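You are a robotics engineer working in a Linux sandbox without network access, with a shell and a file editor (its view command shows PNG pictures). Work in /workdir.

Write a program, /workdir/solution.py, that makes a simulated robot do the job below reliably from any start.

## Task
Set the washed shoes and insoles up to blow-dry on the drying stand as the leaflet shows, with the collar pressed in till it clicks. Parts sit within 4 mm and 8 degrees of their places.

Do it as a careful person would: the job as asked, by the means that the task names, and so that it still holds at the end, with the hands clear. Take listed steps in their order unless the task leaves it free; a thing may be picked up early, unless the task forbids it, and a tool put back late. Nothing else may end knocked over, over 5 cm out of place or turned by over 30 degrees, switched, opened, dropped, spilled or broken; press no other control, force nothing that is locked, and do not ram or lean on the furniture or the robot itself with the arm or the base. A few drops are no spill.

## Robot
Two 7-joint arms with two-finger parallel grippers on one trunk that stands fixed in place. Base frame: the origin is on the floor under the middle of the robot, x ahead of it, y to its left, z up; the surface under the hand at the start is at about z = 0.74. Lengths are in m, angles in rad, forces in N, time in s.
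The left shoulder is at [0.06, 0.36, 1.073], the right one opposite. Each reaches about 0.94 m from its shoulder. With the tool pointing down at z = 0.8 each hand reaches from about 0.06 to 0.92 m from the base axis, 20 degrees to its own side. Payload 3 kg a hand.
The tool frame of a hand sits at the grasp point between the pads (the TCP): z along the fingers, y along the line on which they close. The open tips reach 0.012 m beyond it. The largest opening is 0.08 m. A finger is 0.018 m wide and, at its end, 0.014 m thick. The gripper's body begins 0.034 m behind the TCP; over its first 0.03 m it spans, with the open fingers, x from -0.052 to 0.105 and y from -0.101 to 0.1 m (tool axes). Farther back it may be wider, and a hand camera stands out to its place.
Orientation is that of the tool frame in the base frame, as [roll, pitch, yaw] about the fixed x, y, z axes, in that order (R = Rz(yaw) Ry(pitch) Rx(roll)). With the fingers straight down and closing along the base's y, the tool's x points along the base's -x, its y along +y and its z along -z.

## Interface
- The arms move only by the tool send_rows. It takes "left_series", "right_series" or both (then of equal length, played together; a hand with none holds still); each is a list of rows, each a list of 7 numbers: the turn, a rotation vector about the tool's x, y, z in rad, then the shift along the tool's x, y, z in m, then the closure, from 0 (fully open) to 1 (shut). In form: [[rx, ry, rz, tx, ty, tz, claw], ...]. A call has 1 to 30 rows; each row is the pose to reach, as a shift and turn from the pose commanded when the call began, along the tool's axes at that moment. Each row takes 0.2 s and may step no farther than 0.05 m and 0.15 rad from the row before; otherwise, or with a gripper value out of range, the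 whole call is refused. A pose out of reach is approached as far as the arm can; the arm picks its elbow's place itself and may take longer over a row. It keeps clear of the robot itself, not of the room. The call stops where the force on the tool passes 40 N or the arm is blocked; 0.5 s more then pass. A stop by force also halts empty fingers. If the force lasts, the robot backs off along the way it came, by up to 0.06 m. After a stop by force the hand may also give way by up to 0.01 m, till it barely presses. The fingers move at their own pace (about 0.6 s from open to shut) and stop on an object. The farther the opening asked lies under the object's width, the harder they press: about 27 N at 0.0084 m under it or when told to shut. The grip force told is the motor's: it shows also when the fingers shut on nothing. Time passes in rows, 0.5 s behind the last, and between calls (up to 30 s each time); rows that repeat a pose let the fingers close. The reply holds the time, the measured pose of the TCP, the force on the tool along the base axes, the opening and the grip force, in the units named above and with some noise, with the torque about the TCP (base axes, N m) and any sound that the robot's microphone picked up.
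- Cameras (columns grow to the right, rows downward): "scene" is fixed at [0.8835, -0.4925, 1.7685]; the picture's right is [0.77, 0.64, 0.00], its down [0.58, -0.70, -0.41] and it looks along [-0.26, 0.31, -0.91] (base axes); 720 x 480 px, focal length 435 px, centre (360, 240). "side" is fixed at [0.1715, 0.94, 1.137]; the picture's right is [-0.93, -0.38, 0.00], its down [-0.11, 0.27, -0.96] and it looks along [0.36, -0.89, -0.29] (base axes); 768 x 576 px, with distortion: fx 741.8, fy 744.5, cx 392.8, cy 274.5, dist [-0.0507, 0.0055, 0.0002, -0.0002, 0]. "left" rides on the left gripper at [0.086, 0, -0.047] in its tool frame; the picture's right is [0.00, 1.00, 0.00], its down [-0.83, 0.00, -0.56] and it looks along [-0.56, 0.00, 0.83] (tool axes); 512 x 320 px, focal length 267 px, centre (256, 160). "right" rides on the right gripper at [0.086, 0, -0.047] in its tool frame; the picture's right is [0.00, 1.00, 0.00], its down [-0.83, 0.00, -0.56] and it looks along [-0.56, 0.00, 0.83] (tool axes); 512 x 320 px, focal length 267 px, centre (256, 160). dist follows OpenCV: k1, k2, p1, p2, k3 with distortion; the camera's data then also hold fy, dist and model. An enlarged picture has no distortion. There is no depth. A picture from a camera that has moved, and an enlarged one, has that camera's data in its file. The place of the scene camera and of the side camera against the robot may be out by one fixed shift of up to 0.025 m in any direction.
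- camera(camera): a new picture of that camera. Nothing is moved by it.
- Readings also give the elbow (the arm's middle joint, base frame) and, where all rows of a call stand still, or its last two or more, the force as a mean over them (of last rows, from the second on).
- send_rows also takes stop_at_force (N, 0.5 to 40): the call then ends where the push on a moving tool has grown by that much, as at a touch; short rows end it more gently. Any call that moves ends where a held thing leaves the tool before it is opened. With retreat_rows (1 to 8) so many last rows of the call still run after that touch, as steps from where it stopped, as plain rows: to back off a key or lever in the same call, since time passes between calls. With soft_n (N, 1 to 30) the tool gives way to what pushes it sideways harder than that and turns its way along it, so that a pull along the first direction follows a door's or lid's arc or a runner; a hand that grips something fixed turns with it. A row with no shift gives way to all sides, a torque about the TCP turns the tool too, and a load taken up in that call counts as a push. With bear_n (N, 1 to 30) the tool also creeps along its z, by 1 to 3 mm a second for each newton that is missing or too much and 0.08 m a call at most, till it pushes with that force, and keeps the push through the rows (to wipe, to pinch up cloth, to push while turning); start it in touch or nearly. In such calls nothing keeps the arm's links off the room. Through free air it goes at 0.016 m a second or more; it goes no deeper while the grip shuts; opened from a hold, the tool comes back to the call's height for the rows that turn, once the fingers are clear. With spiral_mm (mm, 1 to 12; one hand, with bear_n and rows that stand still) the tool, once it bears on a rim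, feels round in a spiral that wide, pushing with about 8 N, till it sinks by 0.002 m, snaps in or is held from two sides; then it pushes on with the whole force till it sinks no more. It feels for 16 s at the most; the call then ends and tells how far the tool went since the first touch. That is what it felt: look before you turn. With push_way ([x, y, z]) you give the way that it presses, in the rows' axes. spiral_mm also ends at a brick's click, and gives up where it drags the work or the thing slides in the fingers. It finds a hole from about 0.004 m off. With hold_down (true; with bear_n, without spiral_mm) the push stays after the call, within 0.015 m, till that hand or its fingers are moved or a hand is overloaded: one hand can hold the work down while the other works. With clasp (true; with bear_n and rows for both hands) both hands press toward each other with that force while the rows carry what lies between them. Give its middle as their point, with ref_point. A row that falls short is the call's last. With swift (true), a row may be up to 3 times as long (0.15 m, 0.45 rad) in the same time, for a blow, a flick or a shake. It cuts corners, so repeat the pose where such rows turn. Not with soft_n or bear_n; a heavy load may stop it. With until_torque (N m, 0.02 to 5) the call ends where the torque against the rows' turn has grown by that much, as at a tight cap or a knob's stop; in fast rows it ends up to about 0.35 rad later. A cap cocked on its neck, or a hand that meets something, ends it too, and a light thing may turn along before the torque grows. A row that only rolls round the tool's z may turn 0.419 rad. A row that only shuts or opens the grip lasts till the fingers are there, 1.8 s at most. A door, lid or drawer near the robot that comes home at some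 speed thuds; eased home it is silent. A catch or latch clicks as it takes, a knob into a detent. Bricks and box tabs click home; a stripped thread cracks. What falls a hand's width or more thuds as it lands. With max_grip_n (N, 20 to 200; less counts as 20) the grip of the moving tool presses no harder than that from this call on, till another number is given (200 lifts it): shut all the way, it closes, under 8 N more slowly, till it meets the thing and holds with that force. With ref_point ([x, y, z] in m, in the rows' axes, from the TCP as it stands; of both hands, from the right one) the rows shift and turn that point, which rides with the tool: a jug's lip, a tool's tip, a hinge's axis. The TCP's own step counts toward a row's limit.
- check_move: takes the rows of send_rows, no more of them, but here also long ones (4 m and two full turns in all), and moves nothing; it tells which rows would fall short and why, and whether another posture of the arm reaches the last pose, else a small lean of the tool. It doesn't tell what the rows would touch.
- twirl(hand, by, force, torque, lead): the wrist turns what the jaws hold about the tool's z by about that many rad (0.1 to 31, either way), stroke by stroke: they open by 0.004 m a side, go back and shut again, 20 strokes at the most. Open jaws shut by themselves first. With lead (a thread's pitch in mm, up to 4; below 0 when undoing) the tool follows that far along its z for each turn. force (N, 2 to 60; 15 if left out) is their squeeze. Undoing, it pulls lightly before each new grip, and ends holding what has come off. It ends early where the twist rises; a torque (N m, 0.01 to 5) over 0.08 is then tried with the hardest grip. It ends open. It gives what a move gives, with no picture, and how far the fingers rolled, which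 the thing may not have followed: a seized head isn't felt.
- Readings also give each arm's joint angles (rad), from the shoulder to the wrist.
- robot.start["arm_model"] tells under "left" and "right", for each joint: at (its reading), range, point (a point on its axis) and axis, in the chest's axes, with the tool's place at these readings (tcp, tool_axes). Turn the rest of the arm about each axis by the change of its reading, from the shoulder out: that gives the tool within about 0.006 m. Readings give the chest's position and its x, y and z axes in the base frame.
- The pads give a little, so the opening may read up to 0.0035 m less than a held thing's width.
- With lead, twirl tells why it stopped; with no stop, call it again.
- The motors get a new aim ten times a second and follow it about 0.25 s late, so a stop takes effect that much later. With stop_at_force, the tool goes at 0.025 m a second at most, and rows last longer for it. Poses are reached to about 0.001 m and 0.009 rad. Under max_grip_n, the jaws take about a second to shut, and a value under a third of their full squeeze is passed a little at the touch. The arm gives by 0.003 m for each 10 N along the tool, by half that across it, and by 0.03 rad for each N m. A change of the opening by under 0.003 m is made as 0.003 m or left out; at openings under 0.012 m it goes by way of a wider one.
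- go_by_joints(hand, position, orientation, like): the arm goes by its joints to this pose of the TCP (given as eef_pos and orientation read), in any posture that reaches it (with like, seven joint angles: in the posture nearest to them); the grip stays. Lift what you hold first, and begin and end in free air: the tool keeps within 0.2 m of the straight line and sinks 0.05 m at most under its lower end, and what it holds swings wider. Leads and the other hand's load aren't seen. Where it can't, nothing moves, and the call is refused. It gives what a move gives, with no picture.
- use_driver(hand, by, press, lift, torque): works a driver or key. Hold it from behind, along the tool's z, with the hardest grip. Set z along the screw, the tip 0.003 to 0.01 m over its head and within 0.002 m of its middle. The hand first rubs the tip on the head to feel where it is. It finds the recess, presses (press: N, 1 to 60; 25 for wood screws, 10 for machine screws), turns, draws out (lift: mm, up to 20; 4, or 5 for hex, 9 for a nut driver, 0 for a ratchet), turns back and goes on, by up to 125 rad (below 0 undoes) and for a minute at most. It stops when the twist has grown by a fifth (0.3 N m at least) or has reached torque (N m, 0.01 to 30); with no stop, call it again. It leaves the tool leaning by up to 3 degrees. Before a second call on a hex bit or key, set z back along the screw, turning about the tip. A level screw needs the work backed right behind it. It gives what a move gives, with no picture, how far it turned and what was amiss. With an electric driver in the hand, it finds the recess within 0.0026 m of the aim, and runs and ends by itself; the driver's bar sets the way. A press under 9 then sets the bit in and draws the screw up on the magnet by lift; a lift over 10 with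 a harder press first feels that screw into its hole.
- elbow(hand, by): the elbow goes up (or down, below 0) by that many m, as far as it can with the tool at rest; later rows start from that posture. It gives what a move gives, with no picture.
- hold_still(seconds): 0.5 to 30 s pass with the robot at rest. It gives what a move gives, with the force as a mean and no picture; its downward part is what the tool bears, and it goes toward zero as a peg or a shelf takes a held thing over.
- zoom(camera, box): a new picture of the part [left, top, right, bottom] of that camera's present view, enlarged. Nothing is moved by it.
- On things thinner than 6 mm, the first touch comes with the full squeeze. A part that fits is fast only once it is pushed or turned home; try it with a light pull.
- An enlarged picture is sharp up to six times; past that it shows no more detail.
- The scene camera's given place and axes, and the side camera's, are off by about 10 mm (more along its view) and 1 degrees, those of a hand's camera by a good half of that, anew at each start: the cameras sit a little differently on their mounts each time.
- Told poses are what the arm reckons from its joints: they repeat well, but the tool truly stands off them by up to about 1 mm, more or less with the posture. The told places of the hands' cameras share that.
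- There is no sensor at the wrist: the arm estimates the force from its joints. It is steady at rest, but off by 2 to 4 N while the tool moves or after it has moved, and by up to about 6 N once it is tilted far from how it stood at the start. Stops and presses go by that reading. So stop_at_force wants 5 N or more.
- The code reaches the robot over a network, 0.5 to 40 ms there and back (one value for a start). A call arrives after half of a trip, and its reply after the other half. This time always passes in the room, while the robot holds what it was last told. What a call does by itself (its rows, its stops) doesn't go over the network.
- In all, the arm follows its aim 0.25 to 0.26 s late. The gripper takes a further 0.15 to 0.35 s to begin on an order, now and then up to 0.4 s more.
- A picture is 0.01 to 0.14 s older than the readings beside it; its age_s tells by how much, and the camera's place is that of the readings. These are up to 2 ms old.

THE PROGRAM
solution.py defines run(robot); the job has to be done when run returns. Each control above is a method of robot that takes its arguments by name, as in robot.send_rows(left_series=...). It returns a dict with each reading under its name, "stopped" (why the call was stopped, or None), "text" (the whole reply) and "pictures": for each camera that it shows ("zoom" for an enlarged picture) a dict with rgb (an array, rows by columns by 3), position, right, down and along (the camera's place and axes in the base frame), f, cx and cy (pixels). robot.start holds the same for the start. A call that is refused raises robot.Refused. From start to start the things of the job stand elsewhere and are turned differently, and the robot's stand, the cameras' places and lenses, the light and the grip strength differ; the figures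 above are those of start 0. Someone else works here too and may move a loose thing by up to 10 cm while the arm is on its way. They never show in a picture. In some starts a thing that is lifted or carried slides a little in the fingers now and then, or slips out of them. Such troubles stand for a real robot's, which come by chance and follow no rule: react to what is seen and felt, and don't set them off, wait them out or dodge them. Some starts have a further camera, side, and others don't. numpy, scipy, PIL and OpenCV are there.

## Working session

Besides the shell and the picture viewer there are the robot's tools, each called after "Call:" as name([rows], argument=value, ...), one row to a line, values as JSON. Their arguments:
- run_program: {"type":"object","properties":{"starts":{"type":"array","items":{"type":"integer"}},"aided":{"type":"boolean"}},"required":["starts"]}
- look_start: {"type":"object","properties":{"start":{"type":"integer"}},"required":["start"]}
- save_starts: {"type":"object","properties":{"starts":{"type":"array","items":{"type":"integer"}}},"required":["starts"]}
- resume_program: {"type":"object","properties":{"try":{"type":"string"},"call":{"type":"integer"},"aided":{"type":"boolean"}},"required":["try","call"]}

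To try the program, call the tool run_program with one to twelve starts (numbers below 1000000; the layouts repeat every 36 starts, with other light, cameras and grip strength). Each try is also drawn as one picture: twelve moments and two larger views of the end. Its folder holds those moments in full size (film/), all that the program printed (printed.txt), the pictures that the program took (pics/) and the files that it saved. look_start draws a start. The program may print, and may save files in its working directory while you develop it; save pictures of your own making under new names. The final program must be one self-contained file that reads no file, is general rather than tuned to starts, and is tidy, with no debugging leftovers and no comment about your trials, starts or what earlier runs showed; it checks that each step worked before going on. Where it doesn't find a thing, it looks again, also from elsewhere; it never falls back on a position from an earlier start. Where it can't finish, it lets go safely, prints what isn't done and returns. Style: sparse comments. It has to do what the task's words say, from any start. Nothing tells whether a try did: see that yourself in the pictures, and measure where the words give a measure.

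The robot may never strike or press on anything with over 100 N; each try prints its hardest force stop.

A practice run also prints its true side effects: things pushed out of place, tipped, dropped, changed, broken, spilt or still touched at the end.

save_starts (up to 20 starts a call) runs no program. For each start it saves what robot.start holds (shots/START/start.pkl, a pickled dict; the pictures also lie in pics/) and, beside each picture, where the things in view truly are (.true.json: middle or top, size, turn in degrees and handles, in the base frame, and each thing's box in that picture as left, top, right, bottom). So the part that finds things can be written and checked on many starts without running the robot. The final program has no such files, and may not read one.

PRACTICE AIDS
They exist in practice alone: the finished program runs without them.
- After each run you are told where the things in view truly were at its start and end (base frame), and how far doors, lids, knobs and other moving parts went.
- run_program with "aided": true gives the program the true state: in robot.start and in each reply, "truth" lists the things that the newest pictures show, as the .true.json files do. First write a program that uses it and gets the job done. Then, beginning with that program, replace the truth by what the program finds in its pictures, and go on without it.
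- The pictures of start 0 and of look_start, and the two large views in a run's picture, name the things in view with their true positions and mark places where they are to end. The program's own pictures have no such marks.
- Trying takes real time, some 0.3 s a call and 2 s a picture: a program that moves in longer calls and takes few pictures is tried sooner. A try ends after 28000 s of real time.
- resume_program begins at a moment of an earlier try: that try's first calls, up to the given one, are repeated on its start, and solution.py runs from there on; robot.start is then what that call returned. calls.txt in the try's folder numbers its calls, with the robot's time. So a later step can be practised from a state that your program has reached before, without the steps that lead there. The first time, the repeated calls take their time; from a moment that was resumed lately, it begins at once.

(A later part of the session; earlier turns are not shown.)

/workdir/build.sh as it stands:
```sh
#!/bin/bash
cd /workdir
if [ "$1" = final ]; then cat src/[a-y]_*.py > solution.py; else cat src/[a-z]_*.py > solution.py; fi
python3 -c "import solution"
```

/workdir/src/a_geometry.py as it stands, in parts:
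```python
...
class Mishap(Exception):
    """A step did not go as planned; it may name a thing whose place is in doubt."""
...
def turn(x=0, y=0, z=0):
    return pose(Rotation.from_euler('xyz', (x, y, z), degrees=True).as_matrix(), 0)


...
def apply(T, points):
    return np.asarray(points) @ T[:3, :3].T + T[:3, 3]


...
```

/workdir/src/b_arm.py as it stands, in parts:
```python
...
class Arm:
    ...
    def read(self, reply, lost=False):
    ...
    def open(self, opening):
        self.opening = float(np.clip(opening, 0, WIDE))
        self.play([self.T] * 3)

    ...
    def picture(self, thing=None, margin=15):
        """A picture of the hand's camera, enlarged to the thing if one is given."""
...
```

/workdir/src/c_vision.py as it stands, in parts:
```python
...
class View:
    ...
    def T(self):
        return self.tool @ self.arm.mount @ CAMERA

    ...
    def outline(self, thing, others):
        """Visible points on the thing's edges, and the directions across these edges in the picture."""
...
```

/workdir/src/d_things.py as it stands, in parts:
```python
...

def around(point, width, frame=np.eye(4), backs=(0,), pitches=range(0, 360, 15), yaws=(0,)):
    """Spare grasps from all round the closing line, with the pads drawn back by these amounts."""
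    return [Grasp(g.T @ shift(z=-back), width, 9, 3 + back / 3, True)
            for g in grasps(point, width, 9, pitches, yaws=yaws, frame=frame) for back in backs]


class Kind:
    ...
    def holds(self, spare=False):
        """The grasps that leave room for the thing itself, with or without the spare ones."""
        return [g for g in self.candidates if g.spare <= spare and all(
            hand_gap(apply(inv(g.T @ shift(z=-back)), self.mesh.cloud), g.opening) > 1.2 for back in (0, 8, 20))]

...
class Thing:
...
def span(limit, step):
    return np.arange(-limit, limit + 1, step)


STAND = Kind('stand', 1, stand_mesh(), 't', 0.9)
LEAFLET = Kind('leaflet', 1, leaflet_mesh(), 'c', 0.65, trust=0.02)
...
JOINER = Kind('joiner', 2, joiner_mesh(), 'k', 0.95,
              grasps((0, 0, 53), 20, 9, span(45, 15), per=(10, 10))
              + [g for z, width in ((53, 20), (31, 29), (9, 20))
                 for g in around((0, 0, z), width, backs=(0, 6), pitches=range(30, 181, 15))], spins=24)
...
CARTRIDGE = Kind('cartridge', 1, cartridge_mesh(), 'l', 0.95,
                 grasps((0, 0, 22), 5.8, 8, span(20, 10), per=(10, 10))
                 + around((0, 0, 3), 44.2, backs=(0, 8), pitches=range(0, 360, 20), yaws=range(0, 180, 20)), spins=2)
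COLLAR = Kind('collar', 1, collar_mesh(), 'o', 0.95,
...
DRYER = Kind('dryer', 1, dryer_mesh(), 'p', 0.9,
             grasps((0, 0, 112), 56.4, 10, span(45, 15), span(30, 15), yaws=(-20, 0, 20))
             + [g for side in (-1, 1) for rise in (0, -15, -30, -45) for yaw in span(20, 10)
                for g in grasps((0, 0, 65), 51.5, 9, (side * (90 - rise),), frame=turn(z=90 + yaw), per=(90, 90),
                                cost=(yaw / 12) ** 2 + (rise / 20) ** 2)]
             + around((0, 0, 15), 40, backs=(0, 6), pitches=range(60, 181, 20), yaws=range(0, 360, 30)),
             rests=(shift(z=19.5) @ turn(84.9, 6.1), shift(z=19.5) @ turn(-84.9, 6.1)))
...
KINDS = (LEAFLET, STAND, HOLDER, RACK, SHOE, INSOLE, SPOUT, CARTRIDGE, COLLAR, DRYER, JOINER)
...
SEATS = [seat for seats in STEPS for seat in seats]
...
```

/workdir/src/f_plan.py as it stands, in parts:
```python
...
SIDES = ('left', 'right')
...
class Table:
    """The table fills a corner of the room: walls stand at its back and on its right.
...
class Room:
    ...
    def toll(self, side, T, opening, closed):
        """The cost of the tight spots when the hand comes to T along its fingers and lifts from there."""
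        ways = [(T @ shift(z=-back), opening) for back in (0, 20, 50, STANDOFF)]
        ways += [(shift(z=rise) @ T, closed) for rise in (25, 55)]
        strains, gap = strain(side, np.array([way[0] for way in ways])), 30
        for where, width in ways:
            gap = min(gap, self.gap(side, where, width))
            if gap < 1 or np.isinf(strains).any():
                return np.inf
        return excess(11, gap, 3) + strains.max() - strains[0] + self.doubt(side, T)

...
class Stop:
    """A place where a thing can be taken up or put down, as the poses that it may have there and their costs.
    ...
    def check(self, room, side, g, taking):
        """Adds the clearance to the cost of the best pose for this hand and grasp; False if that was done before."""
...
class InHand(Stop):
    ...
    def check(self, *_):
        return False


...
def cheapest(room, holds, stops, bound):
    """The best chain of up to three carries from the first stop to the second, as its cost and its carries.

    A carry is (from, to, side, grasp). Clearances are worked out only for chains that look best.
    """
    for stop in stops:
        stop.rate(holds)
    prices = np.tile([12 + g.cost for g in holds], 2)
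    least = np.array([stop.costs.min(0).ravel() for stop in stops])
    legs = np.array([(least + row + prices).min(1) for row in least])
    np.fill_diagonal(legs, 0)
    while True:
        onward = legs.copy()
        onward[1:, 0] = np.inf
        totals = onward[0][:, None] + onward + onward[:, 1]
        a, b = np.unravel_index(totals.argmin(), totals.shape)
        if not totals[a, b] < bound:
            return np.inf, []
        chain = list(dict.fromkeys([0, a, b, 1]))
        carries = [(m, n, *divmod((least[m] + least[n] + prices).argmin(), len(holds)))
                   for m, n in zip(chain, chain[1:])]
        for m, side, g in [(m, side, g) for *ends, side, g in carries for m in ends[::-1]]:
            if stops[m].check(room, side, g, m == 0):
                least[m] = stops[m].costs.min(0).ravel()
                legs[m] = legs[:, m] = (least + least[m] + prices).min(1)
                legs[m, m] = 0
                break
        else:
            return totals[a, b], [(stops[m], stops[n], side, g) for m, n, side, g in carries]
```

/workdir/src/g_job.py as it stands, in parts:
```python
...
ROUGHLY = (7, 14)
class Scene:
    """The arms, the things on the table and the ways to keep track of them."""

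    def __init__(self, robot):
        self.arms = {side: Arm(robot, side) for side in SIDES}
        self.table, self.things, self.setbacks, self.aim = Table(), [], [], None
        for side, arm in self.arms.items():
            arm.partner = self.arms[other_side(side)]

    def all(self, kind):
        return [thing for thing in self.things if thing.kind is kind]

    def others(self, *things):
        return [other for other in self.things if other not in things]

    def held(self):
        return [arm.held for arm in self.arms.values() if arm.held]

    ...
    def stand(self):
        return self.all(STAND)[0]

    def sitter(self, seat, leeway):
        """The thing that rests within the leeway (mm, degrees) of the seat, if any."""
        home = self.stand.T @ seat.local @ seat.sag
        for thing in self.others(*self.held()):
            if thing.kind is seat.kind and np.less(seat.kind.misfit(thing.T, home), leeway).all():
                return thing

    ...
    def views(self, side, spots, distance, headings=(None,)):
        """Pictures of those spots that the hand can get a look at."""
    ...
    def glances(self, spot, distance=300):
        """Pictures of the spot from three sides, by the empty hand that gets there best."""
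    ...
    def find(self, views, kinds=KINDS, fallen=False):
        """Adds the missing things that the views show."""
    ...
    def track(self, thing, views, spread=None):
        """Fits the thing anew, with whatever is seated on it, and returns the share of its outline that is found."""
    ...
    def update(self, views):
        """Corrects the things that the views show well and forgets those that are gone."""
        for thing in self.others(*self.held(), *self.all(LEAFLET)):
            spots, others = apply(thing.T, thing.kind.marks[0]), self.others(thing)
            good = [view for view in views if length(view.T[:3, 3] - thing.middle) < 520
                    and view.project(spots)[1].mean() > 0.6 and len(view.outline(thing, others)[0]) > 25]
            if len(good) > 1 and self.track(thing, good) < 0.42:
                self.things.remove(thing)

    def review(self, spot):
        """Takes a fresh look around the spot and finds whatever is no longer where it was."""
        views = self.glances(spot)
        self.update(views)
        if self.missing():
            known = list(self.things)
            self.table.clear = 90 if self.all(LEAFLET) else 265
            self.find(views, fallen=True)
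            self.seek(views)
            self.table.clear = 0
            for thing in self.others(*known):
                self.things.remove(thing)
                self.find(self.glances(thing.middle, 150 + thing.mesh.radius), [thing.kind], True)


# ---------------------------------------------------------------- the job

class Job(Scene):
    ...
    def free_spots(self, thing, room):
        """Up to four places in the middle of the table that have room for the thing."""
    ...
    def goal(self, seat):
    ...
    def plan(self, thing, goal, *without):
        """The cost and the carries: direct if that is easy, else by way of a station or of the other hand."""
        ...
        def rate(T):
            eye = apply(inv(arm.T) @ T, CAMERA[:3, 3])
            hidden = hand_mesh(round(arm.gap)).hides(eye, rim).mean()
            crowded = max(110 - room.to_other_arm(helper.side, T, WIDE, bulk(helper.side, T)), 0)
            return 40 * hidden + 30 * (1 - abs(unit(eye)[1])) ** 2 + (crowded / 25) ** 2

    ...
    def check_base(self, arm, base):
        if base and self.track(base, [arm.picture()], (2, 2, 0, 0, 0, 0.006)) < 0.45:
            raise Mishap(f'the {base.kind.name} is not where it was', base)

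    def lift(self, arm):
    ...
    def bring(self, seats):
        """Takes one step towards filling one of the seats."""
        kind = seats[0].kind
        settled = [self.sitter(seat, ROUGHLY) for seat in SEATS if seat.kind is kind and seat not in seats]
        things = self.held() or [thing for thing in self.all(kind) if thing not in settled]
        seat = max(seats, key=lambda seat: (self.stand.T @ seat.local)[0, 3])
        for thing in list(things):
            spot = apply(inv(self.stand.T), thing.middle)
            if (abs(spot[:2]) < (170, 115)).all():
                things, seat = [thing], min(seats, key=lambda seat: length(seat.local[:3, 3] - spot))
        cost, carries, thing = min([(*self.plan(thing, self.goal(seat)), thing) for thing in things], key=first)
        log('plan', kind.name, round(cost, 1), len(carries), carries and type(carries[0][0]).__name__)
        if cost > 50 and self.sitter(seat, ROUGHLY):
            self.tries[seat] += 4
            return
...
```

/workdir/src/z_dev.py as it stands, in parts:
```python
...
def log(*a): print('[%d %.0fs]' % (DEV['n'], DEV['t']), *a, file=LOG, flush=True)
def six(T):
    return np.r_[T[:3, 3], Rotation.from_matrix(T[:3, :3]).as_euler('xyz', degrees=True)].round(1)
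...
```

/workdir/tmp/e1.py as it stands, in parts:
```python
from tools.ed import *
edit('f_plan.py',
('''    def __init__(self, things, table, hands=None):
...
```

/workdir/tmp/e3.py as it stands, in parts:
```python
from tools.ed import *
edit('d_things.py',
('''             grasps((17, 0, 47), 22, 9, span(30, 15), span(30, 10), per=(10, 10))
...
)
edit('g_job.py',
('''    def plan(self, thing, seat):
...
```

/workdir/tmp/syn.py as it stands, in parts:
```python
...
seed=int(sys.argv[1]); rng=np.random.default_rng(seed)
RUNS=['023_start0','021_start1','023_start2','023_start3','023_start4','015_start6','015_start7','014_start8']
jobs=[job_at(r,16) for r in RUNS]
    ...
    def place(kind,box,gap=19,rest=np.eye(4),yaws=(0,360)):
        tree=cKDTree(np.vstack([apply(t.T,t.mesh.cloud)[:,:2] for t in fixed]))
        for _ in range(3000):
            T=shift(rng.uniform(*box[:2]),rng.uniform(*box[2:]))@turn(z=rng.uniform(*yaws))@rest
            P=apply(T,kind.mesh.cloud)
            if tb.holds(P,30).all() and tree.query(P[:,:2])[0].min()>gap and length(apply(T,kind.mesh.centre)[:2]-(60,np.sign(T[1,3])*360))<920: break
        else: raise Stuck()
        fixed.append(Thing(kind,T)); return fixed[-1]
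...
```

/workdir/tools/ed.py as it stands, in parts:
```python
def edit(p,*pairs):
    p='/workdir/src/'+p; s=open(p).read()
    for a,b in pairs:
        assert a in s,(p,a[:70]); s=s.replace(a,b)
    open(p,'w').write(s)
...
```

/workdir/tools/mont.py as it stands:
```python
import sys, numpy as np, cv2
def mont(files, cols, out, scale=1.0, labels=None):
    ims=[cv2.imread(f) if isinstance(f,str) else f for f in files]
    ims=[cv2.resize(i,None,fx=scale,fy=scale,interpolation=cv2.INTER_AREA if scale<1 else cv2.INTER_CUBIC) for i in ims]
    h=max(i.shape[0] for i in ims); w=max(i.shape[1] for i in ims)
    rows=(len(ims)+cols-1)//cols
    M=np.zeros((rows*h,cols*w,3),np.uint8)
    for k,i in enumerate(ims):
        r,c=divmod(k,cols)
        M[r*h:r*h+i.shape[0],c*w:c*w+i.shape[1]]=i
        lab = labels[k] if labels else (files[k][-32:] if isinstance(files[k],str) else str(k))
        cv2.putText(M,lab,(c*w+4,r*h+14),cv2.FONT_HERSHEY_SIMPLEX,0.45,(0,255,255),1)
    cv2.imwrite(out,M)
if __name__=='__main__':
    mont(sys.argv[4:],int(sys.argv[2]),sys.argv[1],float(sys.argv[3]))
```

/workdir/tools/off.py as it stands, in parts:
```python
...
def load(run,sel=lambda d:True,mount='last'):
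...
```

```bash
cd /workdir; for r in 015_start6 016_start6 015_start7 014_start8 012_start8; do ./py -c "
import pickle;D=pickle.load(open('runs/$r/views.pkl','rb'));print('$r',len(D),len(D[-1]['things']))"; done; sed -i "s/,'015_start6','015_start7','014_start8'\]/]/" tmp/syn.py; (timeout 540 ./py tmp/syn.py 1 50 > tmp/syn1.txt 2>&1 & timeout 540 ./py tmp/syn.py 2 50 > tmp/syn2.txt 2>&1; wait); cat tmp/syn1.txt tmp/syn2.txt | wc -l;  cat tmp/syn1.txt tmp/syn2.txt | tr '\n' ';'
```

```text
015_start6 7 0
014_start8 124 15
100
0 0 dry:47H1 24s;1 1  3s;2 2 dry:33/2 3s;3 3 car:inf/0 dry:inf/0 15s;4 4 car:35/1 3s;5 0 dry:43H1 21s;6 1 dry:inf/0 5s;7 2  2s;8 3 spo:40/2 car:inf/0 21s;9 4  2s;10 0 car:41/2 10s;11 1  2s;12 2  2s;13 3 car:38/2 8s;14 4 car:31/1 dry:42/3 5s;15 0 car:51/2 dry:41H1 36s;16 1 dry:30/2 2s;17 2 dry:50/3 5s;18 3 car:inf/0 16s;19 4 car:inf/0 30s;20 0 dry:59/3 26s;21 1  2s;22 2 car:41/2 4s;23 3  2s;24 4  8s;25 0 dry:40H1 22s;26 1 car:inf/0 5s;27 2  2s;28 3 spo:46/2 car:inf/0 33s;29 4 car:40/2 5s;30 0 car:39/2 dry:40H1 21s;31 1 car:inf/0 3s;32 2  2s;33 3  4s;34 4 car:inf/0 dry:45/3 30s;35 0 dry:inf/0 4s;36 1 car:inf/0 dry:47/3 17s;37 2  2s;38 3 car:inf/0 dry:inf/0 15s;39 4  2s;40 0 dry:44/2 10s;41 1 spo:48/2 car:inf/0 17s;42 2  2s;43 3  3s;44 4 car:43/2 6s;45 0 car:49/2 dry:40H1 30s;46 1  3s;47 2  2s;48 3 spo:inf/0 30s;49 4 car:45/2 4s;0 0 sho:38/2 5s;1 1  4s;2 2  2s;3 3  2s;4 4 dry:48H1 9s;5 0 dry:44/2 10s;6 1 car:47/2 11s;7 2 car:39/2 5s;8 3  6s;9 4  2s;10 0 dry:40H1 20s;11 1  2s;12 2  2s;13 3 car:32/1 8s;14 4  2s;15 0 dry:58/3 26s;16 1  4s;17 2 dry:31/2 2s;18 3 dry:40/2 5s;19 4  2s;20 0 dry:inf/0 3s;21 1 car:48/2 5s;22 2  2s;23 3  3s;24 4  2s;25 0 dry:42H1 21s;26 1 dry:41/2 4s;27 2  2s;28 3 car:31/1 6s;29 4 dry:49/3 3s;30 0 car:43/2 dry:40H1 37s;31 1  2s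;32 2  3s;33 3 sho:34/2 car:35/1 dry:42/3 8s;34 4 dry:47/3 7s;35 0 dry:56/3 24s;36 1 car:39/2 5s;37 2 car:43/2 8s;38 3 spo:39/2 car:42/2 12s;39 4 dry:47/3 8s;40 0  3s;41 1  5s;42 2  2s;43 3  4s;44 4  2s;45 0 dry:40H1 21s;46 1 car:inf/0 20s;47 2  2s;48 3  2s;49 4 dry:48H1 5s;Traceback (most recent call last):
  File "<string>", line 2, in <module>
    import pickle;D=pickle.load(open('runs/016_start6/views.pkl','rb'));print('016_start6',len(D),len(D[-1]['things']))
                                ~~~~^^^^^^^^^^^^^^^^^^^^^^^^^^^^^^^^^^
FileNotFoundError: [Errno 2] No such file or directory: 'runs/016_start6/views.pkl'
Traceback (most recent call last):
  File "<string>", line 2, in <module>
    import pickle;D=pickle.load(open('runs/015_start7/views.pkl','rb'));print('015_start7',len(D),len(D[-1]['things']))
                                                                                                      ~^^^^
IndexError: list index out of range
Traceback (most recent call last):
  File "<string>", line 2, in <module>
    import pickle;D=pickle.load(open('runs/012_start8/views.pkl','rb'));print('012_start8',len(D),len(D[-1]['things']))
                                ~~~~^^^^^^^^^^^^^^^^^^^^^^^^^^^^^^^^^^
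FileNotFoundError: [Errno 2] No such file or directory: 'runs/012_start8/views.pkl'
```

```bash
cd /workdir; cat > tmp/hard.py <<'EOF'
import sys; files=sys.argv[1:]; sys.argv=['','0','0']
from tmp.syn import *
ims=[]
for f in files:
    j,things,i,s=pickle.load(open(f,'rb')); job=jobs[j]; job.things=[Thing(BYNAME[n],T) for n,T in things]; th=job.things[i]; tb=job.table
    im=np.full((400,400,3),255,np.uint8); c=th.middle
    P=lambda p:(np.c_[-(p[:,1]-c[1]),-(p[:,0]-c[0])]*0.7+200).astype(int)
    for t in job.things:
        pts=apply(t.T,t.mesh.cloud); pts=pts[np.argsort(pts[:,2])]
        for u,z in zip(P(pts),pts[:,2]): cv2.circle(im,tuple(map(int,u)),1,(0,0,255) if t is th else tuple(map(int,cv2.applyColorMap(np.uint8([[min(255,z*1.7)]]),cv2.COLORMAP_VIRIDIS)[0,0])),-1)
    cv2.polylines(im,[P(np.array([(tb.front,tb.left),(tb.back,tb.left),(tb.back,tb.right),(tb.front,tb.right)]))],True,(0,0,0))
    cv2.putText(im,f[9:-4]+' %d,%d'%tuple(c[:2]),(5,15),0,0.5,(0,0,0)); ims.append(im[::1,::1])
while len(ims)%4: ims.append(ims[0]*0)
cv2.imwrite('tmp/hard.png',cv2.resize(np.vstack([np.hstack(ims[k:k+4]) for k in range(0,len(ims),4)]),None,fx=0.8,fy=0.8,interpolation=cv2.INTER_AREA))
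EOF
./py tmp/hard.py tmp/hard_*.pkl
```

```text
Still running in the background as job /tmp/bash_jobs.1000/e58804e36ed5 (pid 5495).
```

View /workdir/tmp/hard.png

```text
The path /workdir/tmp/hard.png does not exist. Please provide a valid path.
```

```bash
cd /workdir; cat /tmp/bash_jobs.1000/e58804e36ed5/std*; ps aux | grep python | head; ls tmp/hard_* | wc -l
```

```text
agent     5521  0.0  0.0   4320  2640 ?        S    17:17   0:00 grep python
18
```

```bash
cd /workdir; kill -- -$(cat /tmp/bash_jobs.1000/e58804e36ed5/pid); python3 - <<'EOF'
s=open('tmp/hard.py').read()
s=s.replace("ims=[]\n","ims=[]; LUT=cv2.applyColorMap(np.arange(256,dtype=np.uint8)[None],cv2.COLORMAP_VIRIDIS)[0].tolist()\n")
s=s.replace("tuple(map(int,cv2.applyColorMap(np.uint8([[min(255,z*1.7)]]),cv2.COLORMAP_VIRIDIS)[0,0]))","LUT[int(np.clip(z*1.7,0,255))]")
open('tmp/hard.py','w').write(s)
EOF
timeout 200 ./py tmp/hard.py tmp/hard_*.pkl
```

```text
(no output)
```

View /workdir/tmp/hard.png

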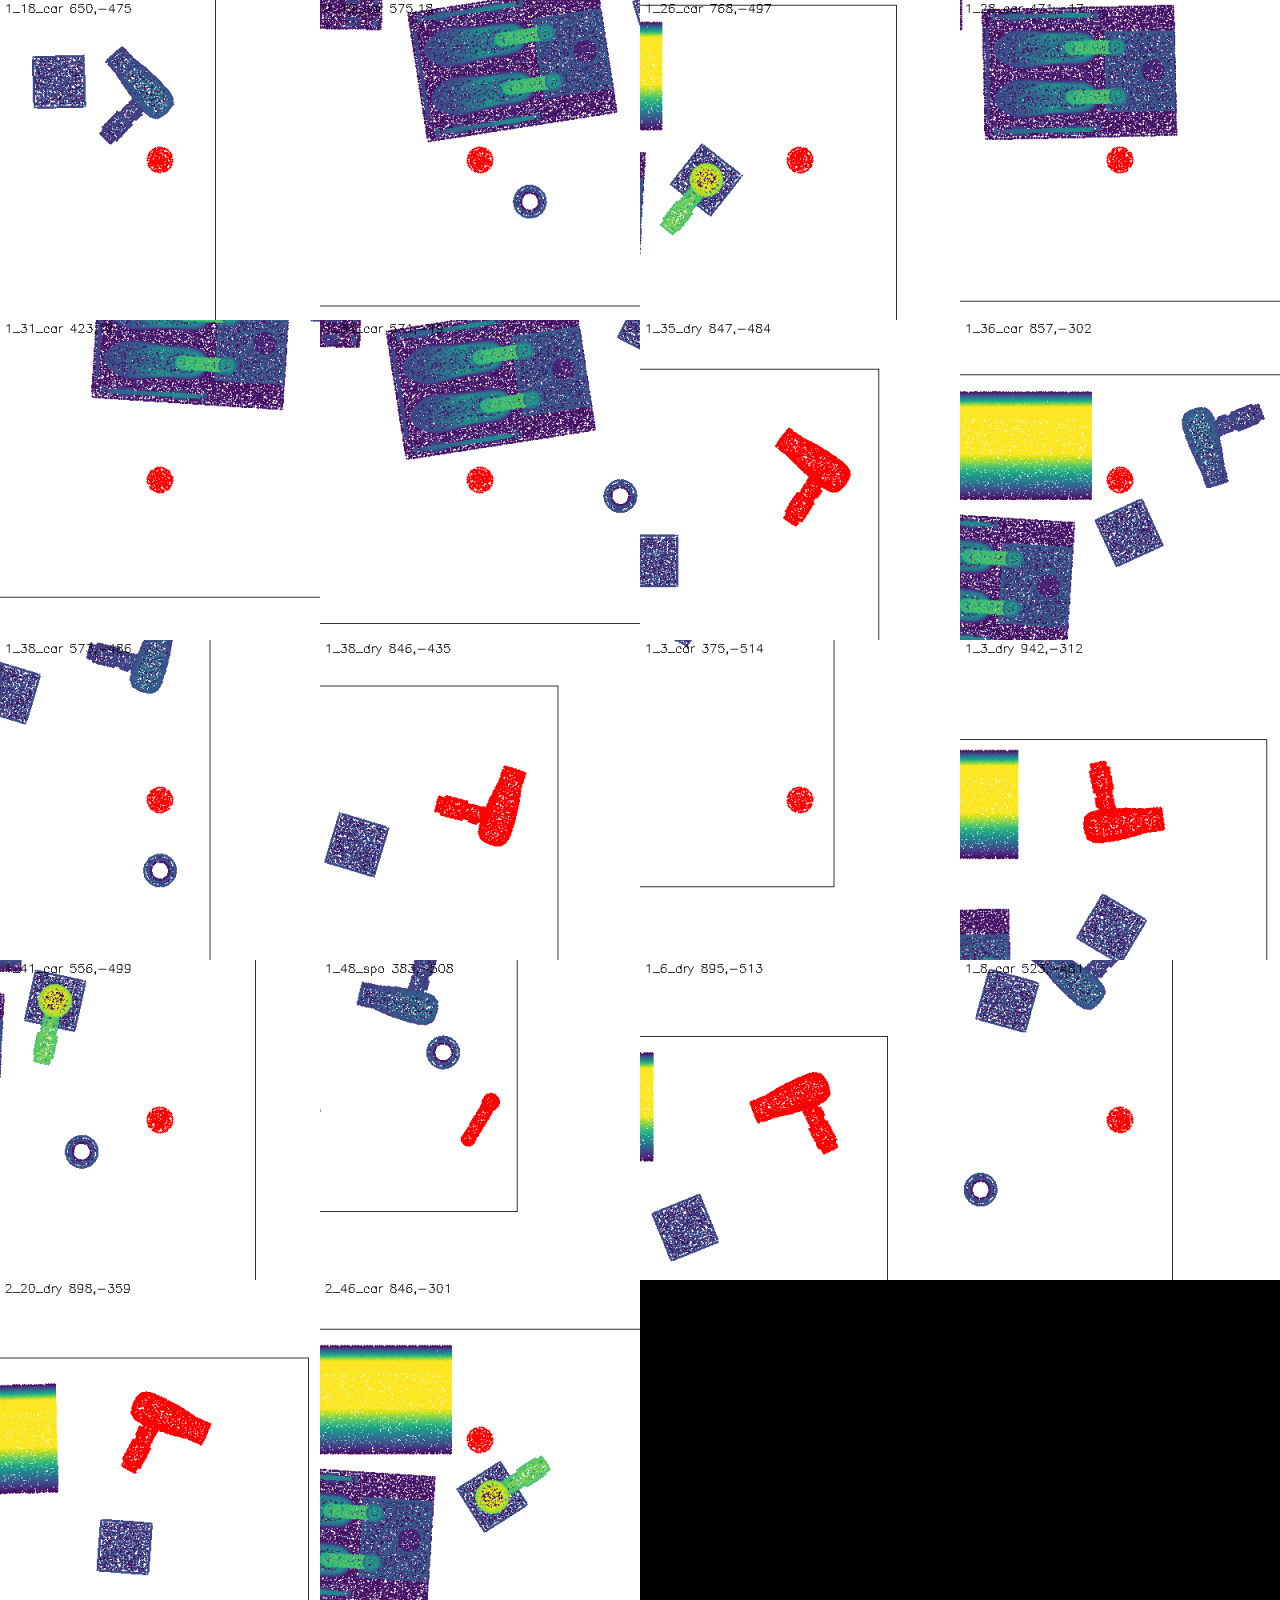

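```bash
cd /workdir; cat > tmp/hard2.py <<'EOF'
import sys; files=sys.argv[1:]; sys.argv=['','0','0']
from tmp.syn import *
def ends(stop,room,holds,taking):
    stop.rate(holds); out=[]
    for side in (0,1):
        for g in np.argsort(stop.costs[:,side].min(0))[:60]:
            while np.isfinite(stop.costs[:,side,g].min()) and stop.check(room,side,g,taking): pass
            c=stop.costs[:,side,g].min()
            if np.isfinite(c): out.append((round(c+holds[g].cost),SIDES[side][0],int(g),'S' if holds[g].spare else ''))
    return sorted(out)
for f in files:
    j,things,i,s=pickle.load(open(f,'rb')); job=jobs[j]; job.things=[Thing(BYNAME[n],T) for n,T in things]; th=job.things[i]
    room=job.room(th); holds=th.kind.holds(True)
    a=ends(Stop(th.kind,[th.T]),room,holds,True); b=ends(job.goal(SEATS[s]),room,holds,False)
    t=time.time(); c,car=job.plan(th,job.goal(SEATS[s]))
    print(f[9:-4],six(th.T),'wall',job.table.right,'src',len(a),a[:2],'goal',len(b),b[:2],'spots',len(job.free_spots(th,room)),'=> %.0f %d %.0fs'%(c,len(car),time.time()-t),flush=True)
EOF
timeout 550 ./py tmp/hard2.py tmp/hard_*.pkl | sed 's/np.float64//g'
```

```text
1_18_car [ 650.8 -475.9    0.     0.     0.     8.5] wall -575.0 src 0 [] goal 4 [(12, 'l', 4, ''), (12, 'l', 5, '')] spots 4 => inf 0 12s
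1_19_car [575.1  18.6   0.    0.    0.   53.3] wall -675.0 src 0 [] goal 2 [(12, 'r', 4, ''), (12, 'r', 5, '')] spots 4 => inf 0 22s
1_26_car [ 768.7 -497.4    0.     0.     0.   -16.6] wall -670.0 src 10 [(0, 'r', 4, ''), (0, 'r', 5, '')] goal 0 [] spots 4 => inf 0 2s
1_28_car [471.8 -17.5   0.    0.    0.  137.1] wall -575.0 src 0 [] goal 4 [(12, 'l', 4, ''), (12, 'l', 5, '')] spots 4 => inf 0 22s
1_31_car [423.9  12.4   0.    0.    0.   26.4] wall -670.0 src 20 [(0, 'l', 4, ''), (0, 'l', 5, '')] goal 0 [] spots 4 => inf 0 1s
1_34_car [571.1 -19.9   0.    0.    0.  -70.5] wall -675.0 src 0 [] goal 2 [(12, 'r', 4, ''), (12, 'r', 5, '')] spots 4 => inf 0 20s
1_35_dry [ 922.9 -453.4   19.5  -84.9    6.1  143.8] wall -625.0 src 0 [] goal 109 [(0, 'l', 17, ''), (0, 'l', 18, '')] spots 4 => inf 0 2s
1_36_car [ 857.3 -302.5    0.     0.     0.   -65.3] wall -670.0 src 0 [] goal 2 [(12, 'r', 4, ''), (12, 'r', 5, '')] spots 4 => inf 0 10s
1_38_car [ 573.6 -486.4    0.     0.     0.   146.1] wall -575.0 src 0 [] goal 4 [(12, 'l', 4, ''), (12, 'l', 5, '')] spots 4 => inf 0 10s
1_38_dry [ 899.6 -497.9   19.5  -84.9    6.1   72.3] wall -575.0 src 0 [] goal 107 [(0, 'l', 17, ''), (0, 'l', 50, '')] spots 4 => inf 0 1s
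1_3_car [ 375.3 -515.     0.     0.     0.    76.1] wall -575.0 src 0 [] goal 4 [(12, 'l', 4, ''), (12, 'l', 5, '')] spots 4 => inf 0 8s
1_3_dry [ 909.6 -387.    19.5  -84.9    6.1    7.7] wall -575.0 src 0 [] goal 107 [(0, 'l', 17, ''), (0, 'l', 50, '')] spots 4 => inf 0 1s
1_41_car [ 556.5 -499.4    0.     0.     0.   -43.6] wall -670.0 src 10 [(0, 'r', 4, ''), (0, 'r', 5, '')] goal 0 [] spots 4 => inf 0 2s
1_48_spo [ 383.4 -508.2    0.     0.     0.   -31.2] wall -575.0 src 0 [] goal 77 [(0, 'l', 45, ''), (0, 'r', 46, '')] spots 4 => inf 0 11s
1_6_dry [ 908.9 -432.9   19.5  -84.9    6.1 -157.8] wall -670.0 src 0 [] goal 92 [(0, 'r', 18, ''), (0, 'r', 51, '')] spots 4 => inf 0 1s
1_8_car [ 523.8 -481.4    0.     0.     0.   160.4] wall -575.0 src 0 [] goal 4 [(12, 'l', 4, ''), (12, 'l', 5, '')] spots 4 => inf 0 10s
2_20_dry [ 908.9 -440.3   19.5   84.9    6.1  155.7] wall -625.0 src 0 [] goal 109 [(0, 'l', 17, ''), (0, 'l', 18, '')] spots 4 => inf 0 1s
2_46_car [ 847.  -301.6    0.     0.     0.   -79.4] wall -670.0 src 0 [] goal 2 [(12, 'r', 4, ''), (12, 'r', 5, '')] spots 4 => inf 0 11s
```

```bash
cd /workdir; cat > tmp/e4.py <<'EOF'
from tools.ed import *
edit('d_things.py',
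('''                 + around((0, 0, 3), 44.2, backs=(0, 8), pitches=range(0, 360, 20), yaws=range(0, 180, 20)), spins=2)''',
'''                 + around((0, 0, 22), 5.8, pitches=span(45, 15)) + around((0, 0, 22), 19.6, pitches=span(45, 15), yaws=(90,))
                 + around((0, 0, 3), 44.2, backs=(10.3,), pitches=(0,), yaws=range(0, 180, 15))
                 + around((0, 0, 3), 44.2, backs=(0, 8), pitches=range(60, 301, 20), yaws=range(0, 180, 20)), spins=2)'''),
('''             + around((0, 0, 15), 40,''','''             + [g for z, width in ((65, 51.5), (112, 56.4)) for side in (-90, 90) for g in around(
                 (0, 0, z), width, turn(z=90), (7,), side + span(45, 15), span(27, 9))]
             + around((0, 0, 15), 40,'''),
)
edit('f_plan.py',('if gap < 1 or','if gap < 0.6 or'))
EOF
./py tmp/e4.py; ./build.sh; timeout 550 ./py tmp/hard2.py tmp/hard_*.pkl | sed 's/np.float64//g' | sed 's/goal.*=>/=>/'
```

```text
1_18_car [ 650.8 -475.9    0.     0.     0.     8.5] wall -575.0 src 4 [(15, 'r', 18, 'S'), (15, 'r', 23, 'S')] => 52 2 40s
1_19_car [575.1  18.6   0.    0.    0.   53.3] wall -675.0 src 28 [(4, 'l', 18, 'S'), (4, 'l', 23, 'S')] => 41 2 29s
1_26_car [ 768.7 -497.4    0.     0.     0.   -16.6] wall -670.0 src 46 [(0, 'r', 4, ''), (0, 'r', 5, '')] => 28 1 1s
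1_28_car [471.8 -17.5   0.    0.    0.  137.1] wall -575.0 src 32 [(3, 'r', 20, 'S'), (3, 'r', 21, 'S')] => 39 2 19s
1_31_car [423.9  12.4   0.    0.    0.   26.4] wall -670.0 src 96 [(0, 'l', 4, ''), (0, 'l', 5, '')] => 27 1 1s
1_34_car [571.1 -19.9   0.    0.    0.  -70.5] wall -675.0 src 30 [(3, 'l', 20, 'S'), (3, 'l', 21, 'S')] => 40 2 22s
1_35_dry [ 922.9 -453.4   19.5  -84.9    6.1  143.8] wall -625.0 src 1 [(8, 'r', 153, 'S')] => 64 3 14s
1_36_car [ 857.3 -302.5    0.     0.     0.   -65.3] wall -670.0 src 0 [] => inf 0 17s
1_38_car [ 573.6 -486.4    0.     0.     0.   146.1] wall -575.0 src 10 [(5, 'r', 17, 'S'), (5, 'r', 24, 'S')] => 43 2 37s
1_38_dry [ 899.6 -497.9   19.5  -84.9    6.1   72.3] wall -575.0 src 2 [(8, 'r', 152, 'S'), (8, 'r', 153, 'S')] => 49 3 4s
1_3_car [ 375.3 -515.     0.     0.     0.    76.1] wall -575.0 src 0 [] => inf 0 40s
1_3_dry [ 909.6 -387.    19.5  -84.9    6.1    7.7] wall -575.0 src 11 [(8, 'r', 192, 'S'), (9, 'r', 193, 'S')] => 47 1 7s
1_41_car [ 556.5 -499.4    0.     0.     0.   -43.6] wall -670.0 src 48 [(0, 'r', 4, ''), (0, 'r', 5, '')] => 28 1 1s
1_48_spo [ 383.4 -508.2    0.     0.     0.   -31.2] wall -575.0 src 0 [] => inf 0 14s
1_6_dry [ 908.9 -432.9   19.5  -84.9    6.1 -157.8] wall -670.0 src 0 [] => inf 0 1s
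1_8_car [ 523.8 -481.4    0.     0.     0.   160.4] wall -575.0 src 14 [(5, 'r', 17, 'S'), (5, 'r', 20, 'S')] => 41 2 22s
2_20_dry [ 908.9 -440.3   19.5   84.9    6.1  155.7] wall -625.0 src 0 [] => inf 0 1s
2_46_car [ 847.  -301.6    0.     0.     0.   -79.4] wall -670.0 src 0 [] => inf 0 49s
```

```bash
cd /workdir; cat > tmp/e5.py <<'EOF'
from tools.ed import *
edit('d_things.py',
('''                 + around((0, 0, 3), 44.2, backs=(10.3,), pitches=(0,), yaws=range(0, 180, 15))
''','''                 + [g for back, pitches in ((10.3, (0,)), (12.8, (-15, 15)), (15.3, (-30, 30)))
                    for g in around((0, 0, 3), 44.2, backs=(back,), pitches=pitches, yaws=range(0, 180, 20))]
'''),
('''             + around((0, 0, 15), 40,''','''             + [g for side in (-90, 90) for g in around((75, 0, 97), 34.5, turn(y=86.25) @ turn(z=90) @ turn(y=side) @ turn(z=90),
                                                        (0, 6), span(45, 15), cost=12)]
             + around((0, 0, 15), 40,'''),
('pitches=range(0, 360, 15), yaws=(0,)):','pitches=range(0, 360, 15), yaws=(0,), cost=3):'),
('width, 9, 3 + back / 3, True)','width, 9, cost + back / 3, True)'),
)
edit('f_plan.py',
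('''        for m, side, g in [(m, side, g) for *ends, side, g in carries for m in ends[::-1]]:''',
'''        for m, side, g in sorted((m, side, g) for *ends, side, g in carries for m in ends):'''))
EOF
./py tmp/e5.py; ./build.sh; ./py -c "
from tools.off import *
for g in DRYER.holds(True):
    if g.width==34.5 and g.cost==12: print(g.T[:3,3],'y',g.T[:3,1].round(2),'z',g.T[:3,2].round(2))
print({k.name:(len(k.holds()),len(k.holds(True))) for k in KINDS})" | tail -8; timeout 550 ./py tmp/hard2.py tmp/hard_*.pkl | sed 's/np.float64//g' | sed 's/goal.*=>/=>/' | cut -c1-10,60-
```

```text
{'leaflet': (0, 0), 'stand': (0, 0), 'dryer holder': (0, 0), 'insole rack': (0, 0), 'shoe': (16, 32), 'insole': (28, 81), 'spout': (93, 274), 'cartridge': (10, 584), 'collar': (14, 52), 'dryer': (125, 465), 'joiner': (14, 123)}
1_18_car [575.0 src 12 [(17, 'r', 38, 'S'), (17, 'r', 39, 'S')] => 52 2 6s
1_19_car [src 26 [(4, 'l', 18, 'S'), (4, 'l', 23, 'S')] => 41 2 6s
1_26_car [670.0 src 58 [(0, 'r', 4, ''), (0, 'r', 5, '')] => 28 1 1s
1_28_car [src 36 [(3, 'r', 20, 'S'), (3, 'r', 21, 'S')] => 39 2 6s
1_31_car [src 120 [(0, 'l', 4, ''), (0, 'l', 5, '')] => 27 1 1s
1_34_car [src 24 [(3, 'r', 20, 'S'), (3, 'r', 21, 'S')] => 40 2 4s
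1_35_dry [625.0 src 1 [(8, 'r', 153, 'S')] => 64 3 11s
1_36_car [670.0 src 0 [] => inf 0 1s
1_38_car [575.0 src 12 [(17, 'r', 38, 'S'), (17, 'r', 39, 'S')] => 43 2 5s
1_38_dry [575.0 src 2 [(8, 'r', 152, 'S'), (8, 'r', 153, 'S')] => 49 3 3s
1_3_car [ 75.0 src 0 [] => inf 0 1s
1_3_dry [ 75.0 src 11 [(8, 'r', 192, 'S'), (9, 'r', 193, 'S')] => 47 1 4s
1_41_car [670.0 src 58 [(0, 'r', 4, ''), (0, 'r', 5, '')] => 28 1 1s
1_48_spo [575.0 src 0 [] => inf 0 1s
1_6_dry [ 70.0 src 0 [] => inf 0 1s
1_8_car [ 75.0 src 14 [(5, 'r', 20, 'S'), (5, 'r', 21, 'S')] => 41 2 4s
2_20_dry [625.0 src 0 [] => inf 0 1s
2_46_car [670.0 src 0 [] => inf 0 1s
```

```bash
cd /workdir; cat > tmp/e6.py <<'EOF'
from tools.ed import *
cut('d_things.py','''             + [g for side in (-90, 90) for g in around((75, 0, 97)''','''             + around((0, 0, 15), 40,''','''             + [g for roll in (-110, -90, -70, 70, 90, 110)
                for g in around((75, 0, 97), 34.5, turn(x=roll, y=-3.75), (0, 6), span(45, 15), cost=12)]
''')
EOF
./py tmp/e6.py; ./build.sh; timeout 550 ./py tmp/hard2.py tmp/hard_*dry.pkl | sed 's/np.float64//g' | sed 's/goal.*=>/=>/' | cut -c1-10,60-
cat > tmp/e7.py <<'EOF'
from tools.ed import *
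edit('g_job.py',
('''        self.table, self.things, self.setbacks, self.aim = Table(), [], [], None
''','''        self.table, self.things, self.built_in = Table(), [], {}
        self.setbacks, self.aim = [], None
'''),
('''        for thing in self.others(*self.held(), *self.all(LEAFLET)):''','''        for thing in self.others(*self.held(), *self.all(LEAFLET), *self.built_in):'''),
('''                self.find(self.glances(thing.middle, 150 + thing.mesh.radius), [thing.kind], True)
''','''                self.find(self.glances(thing.middle, 150 + thing.mesh.radius), [thing.kind], True)
            for thing, seat in self.built_in.items() if self.all(STAND) else ():
                thing.T = self.stand.T @ seat.local
'''),
('''        kind = seats[0].kind
        settled =''','''        kind = seats[0].kind
        for seat in SEATS[:SEATS.index(seats[0])]:
            if seat.kind in (JOINER, CARTRIDGE) and seat.kind is not kind:
                self.built_in[self.sitter(seat, ROUGHLY)] = seat
        settled ='''),
('''        if base and self.track(base, [arm.picture()], (2, 2, 0, 0, 0, 0.006)) < 0.45:
            raise Mishap(f'the {base.kind.name} is not where it was', base)
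''','''        """Corrects the base's place as far as the hand's camera shows it."""
        if base:
            view = arm.picture()
            shown = len(view.outline(base, self.others(base))[0])
            log('base shown', shown)
            if shown > 80 and self.track(base, [view], (2, 2, 0, 0, 0, 0.006)) < 0.45:
                raise Mishap(f'the {base.kind.name} is not where it was', base)
'''),
('''    """The arms, the things on the table and the ways to keep track of them."""''','''    """The arms, the things on the table and the ways to keep track of them.

    built_in holds the seats of the parts that later ones cover; they are known by the stand's place.
    """'''),
)
EOF
./py tmp/e7.py; ./build.sh; cat tmp/l3.txt tmp/l4.txt | grep -E "placed|ADOPT" | cut -c1-140
```

```text
1_35_dry [625.0 src 13 [(8, 'r', 153, 'S'), (14, 'r', 275, 'S')] => 50 1 12s
1_38_dry [575.0 src 5 [(8, 'r', 152, 'S'), (8, 'r', 153, 'S')] => 49 3 2s
1_3_dry [ 75.0 src 11 [(8, 'r', 192, 'S'), (9, 'r', 193, 'S')] => 47 1 4s
1_6_dry [ 70.0 src 0 [] => inf 0 1s
2_20_dry [625.0 src 8 [(15, 'r', 236, 'S'), (17, 'r', 232, 'S')] => 52 1 11s
[60 107s] placed [ 0.9  0.1 -0.  -0.   0.  -0.2] [0.9 0.2] truth-est [ 0.2 -0.1  0.5] tilt 0/0
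[88 137s] placed [-2.   0.1  0.  -0.   0.  -0.1] [2.  0.1] truth-est [ 0.8 -0.4  0.5] tilt 0/0
[120 178s] placed [-0.  -0.4  0.  -1.2 -0.  -1. ] [0.1 1.5] truth-est [-0.5  1.7  0.8] tilt 5/1
[154 227s] placed [ 0.   1.  -0.   0.9 -0.  -0.1] [0.2 0.9] truth-est [ 0.  -2.6  0.8] tilt 5/1
[184 265s] placed [  0.1  -0.1  -0.   -0.    0.  165. ] [0.1 0. ] truth-est [ 0.  -0.6 -0. ] tilt 0/0
[213 297s] placed [ -0.1   0.7  -0.   -0.    0.  165. ] [0.7 0. ] truth-est [ 0.5  0.2 -0. ] tilt 0/0
[242 333s] placed [-0.8  1.   0.1 -0.  -0.  -0.6] [1.3 0.6] truth-est [0.1 0.6 0.2] tilt 4/4
[261 361s] ADOPT
[298 406s] placed [-0.1 -0.1  0.  -0.  -0.  -0.2] [0.2 0.2] truth-est [0.7 0.  0.1] tilt 4/4
[316 436s] ADOPT
[329 449s] placed [ 1.2  0.3  0.  -0.  -0.   0.1] [1.2 0.1] truth-est [-0.5 -0.9 -0.2] tilt 0/0
[358 492s] placed [  0.1   0.2  -0.    0.   -0.  165. ] [0.3 0. ] truth-est [0.3 0.3 0. ] tilt 0/0
[387 526s] placed [ 2.9 -0.6  0.   0.   0.  -1.1] [3.2 1.1] truth-est [-0.6  0.3 -0.6] tilt 2/0
[412 550s] placed [ 2.7  0.8  0.   0.   0.  -0.4] [2.8 0.4] truth-est [-0.3 -0.2 -0.6] tilt 2/0
[60 112s] placed [ 0.5  0.1 -0.  -0.   0.  -0.5] [0.5 0.5] truth-est [0.2 0.  0.5] tilt 0/0
[90 152s] placed [-0.5 -0.1  0.   0.   0.   0.2] [0.5 0.2] truth-est [-0.6  0.5  0.5] tilt 0/0
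[121 196s] placed [-0.  -0.9  0.  -1.3 -0.  -0.7] [0.1 1.5] truth-est [-0.7 -1.7  0.7] tilt 5/1
[154 240s] placed [-0.  -0.2  0.  -0.9 -0.  -0.9] [0.1 1.3] truth-est [ 2.1 -1.6  0.7] tilt 5/1
[208 322s] placed [  0.3   0.2  -0.   -0.   -0.  150. ] [0.3 0. ] truth-est [ 0.6 -0.7 -0. ] tilt 0/0
[240 361s] placed [  0.5   0.1  -0.   -0.   -0.  150. ] [0.5 0. ] truth-est [-0.  -1.2 -0. ] tilt 0/0
[269 394s] placed [-0.5  0.   0.  -0.  -0.  -0.1] [0.5 0.1] truth-est [0.9 1.4 0.1] tilt 4/4
[298 427s] placed [-0.1  0.8  0.  -0.  -0.  -0.5] [0.9 0.5] truth-est [0.5 0.6 0.1] tilt 4/4
[326 459s] placed [ 0.6  0.6 -0.  -0.   0.  -0.5] [0.8 0.5] truth-est [ 1.5  0.2 -0.3] tilt 0/0
[358 501s] placed [  0.4  -0.2  -0.   -0.    0.  165. ] [0.4 0. ] truth-est [-0.5 -0.8 -0. ] tilt 0/0
[373 528s] ADOPT
```

```bash
cd /workdir; for s in 0 2 3 4; do echo == $s; grep -E "across|TRUE insole" runs/023_start$s/log.txt | cut -c1-130; done; ls runs/023_start2/fit_1[0-4]* | tr '\n' ' '
```

```text
== 0
[108 183s] across 1 0.91 [ 0.3  0.  -0.3  0.  -0.2 -0. ] truth-est [-0.1 -0.3  0.1] tilt 6/6
[114 187s] across 1 0.9 [ 0.5  0.  -0.1  0.  -0.1 -0. ] truth-est [-1.   0.4 -0.4] tilt 6/6
[142 235s] across 60 0.8 [ 1.   0.   1.2  0.  -0.3  0. ] truth-est [-0.6  0.4 -0.6] tilt 6/6
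[148 239s] across 1 0.9 [ 0.2 -0.   0.1  0.   0.1  0. ] truth-est [-0.4  0.2 -1.2] tilt 6/6
[154 245s] across 1 0.89 [-0.  -0.  -0.4  0.  -0.2  0. ] truth-est [-0.2  0.5 -0.8] tilt 6/6
[420 646s] TRUE insole [-0.6 -2.   0.8] 0.0 5
[420 646s] TRUE insole [-2.4  1.1  0.8] 0.0 5
== 2
[106 186s] across 1 0.95 [ 0.1 -0.   0.7 -0.   0.1  0. ] truth-est [ 0.5 -1.  -0.5] tilt 9/9
[111 188s] across 1 0.91 [ 0.8 -0.  -0.1  0.  -0.1 -0. ] truth-est [ 0.1 -1.1 -0.6] tilt 9/9
[136 229s] across 60 0.84 [-0.5 -0.   1.2 -0.  -0.6 -0. ] truth-est [ 0.6 -0.7  0. ] tilt 3/3
[142 233s] across 60 0.84 [-0.2  0.   0.1 -0.   0.  -0. ] truth-est [ 0.2 -1.1  0.4] tilt 3/3
[363 653s] TRUE insole [ 0.3 -1.7  0.8] 0.0 4
[363 653s] TRUE insole [-2.3 -2.5  0.8] 0.0 5
== 3
[106 166s] across 1 0.9 [ 0.5  0.   0.9  0.   0.  -0. ] truth-est [ 0.2 -0.8 -0.7] tilt 6/6
[112 169s] across 1 0.91 [ 0.   0.  -0.9 -0.  -0.1 -0. ] truth-est [-0.1  0.  -0.3] tilt 6/6
[140 213s] across 60 0.73 [ 8.4  0.   3.4  0.  -0.2  0. ] truth-est [-7.7 -0.2 -2.4] tilt 6/6
[146 217s] across 60 0.8 [-6.7 -0.  -0.3 -0.   1.5  0. ] truth-est [-0.3 -0.3 -2.3] tilt 6/6
[420 570s] TRUE insole [ 0.6 -1.6  0.8] 0.0 5
[420 570s] TRUE insole [-0.7  1.7  0.8] 0.0 5
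== 4
[107 183s] across 60 0.84 [ 0.7 -0.   1.1  0.  -0.1 -0. ] truth-est [-0.9  0.1 -0.5] tilt 6/6
[113 187s] across 1 0.93 [ 0.1  0.  -1.1  0.  -0.2  0. ] truth-est [-1.1  0.3  0.4] tilt 6/6
[140 228s] across 2 0.88 [-2.2  0.  -0.8 -0.   0.1  0. ] truth-est [2.4 0.4 1.1] tilt 6/6
[146 231s] across 1 0.9 [ 1.3 -0.   0.9 -0.   0.2 -0. ] truth-est [ 1.   0.3 -0.2] tilt 6/6
[503 864s] TRUE insole [ 2.6 -0.8  0.8] 0.0 5
[503 864s] TRUE insole [ 0.5 -1.8  0.8] 0.0 5
runs/023_start2/fit_100_insole.jpg runs/023_start2/fit_104_stand.jpg runs/023_start2/fit_105_insole.jpg runs/023_start2/fit_106_insole.jpg runs/023_start2/fit_109_stand.jpg runs/023_start2/fit_110_insole.jpg runs/023_start2/fit_111_insole.jpg runs/023_start2/fit_118_stand.jpg runs/023_start2/fit_119_insole.jpg runs/023_start2/fit_122_insole.jpg runs/023_start2/fit_124_insole.jpg runs/023_start2/fit_130_insole.jpg runs/023_start2/fit_134_stand.jpg runs/023_start2/fit_135_insole.jpg runs/023_start2/fit_136_insole.jpg runs/023_start2/fit_140_stand.jpg runs/023_start2/fit_141_insole.jpg runs/023_start2/fit_142_insole.jpg runs/023_start2/fit_149_stand.jpg 
```

```bash
cd /workdir; ./py tools/mont.py tmp/m.png 3 0.8 runs/023_start2/fit_142_insole.jpg runs/023_start3/fit_140_insole.jpg runs/023_start3/fit_146_insole.jpg runs/023_start4/fit_146_insole.jpg runs/023_start0/fit_148_insole.jpg runs/023_start0/fit_154_insole.jpg; sed -n '/^\[142 /,/^\[150 /p' runs/023_start2/log.txt | cut -c1-150
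```

```text
[142 233s] across 60 0.84 [-0.2  0.   0.1 -0.   0.  -0. ] truth-est [ 0.2 -1.1  0.4] tilt 3/3
[146 240s]   rows {'stop_at_force': 7} F [ 1.2 -0.3  1.7] gap 0.0036 STOP stopped in row 9 (left hand): FORCE []
[146 240s] touch: left 0.7
[146 240s] put: left 0.7
[147 241s]   open left 11 -> gap 10.6 F [ 1.1 -0.1  1. ] q [ 0.96  0.79 -0.42  1.72  0.41  0.68 -1.25]
[149 243s]  fit stand 1 q 0.88 [728.9 -35.2  -0.    0.   -0.  -91. ] moved 0.2 0.2
[150 243s]  fit insole 1 q 0.67 [626.8  26.8  12.   -1.5  -0.  -91.7] moved 0.7 1.7
```

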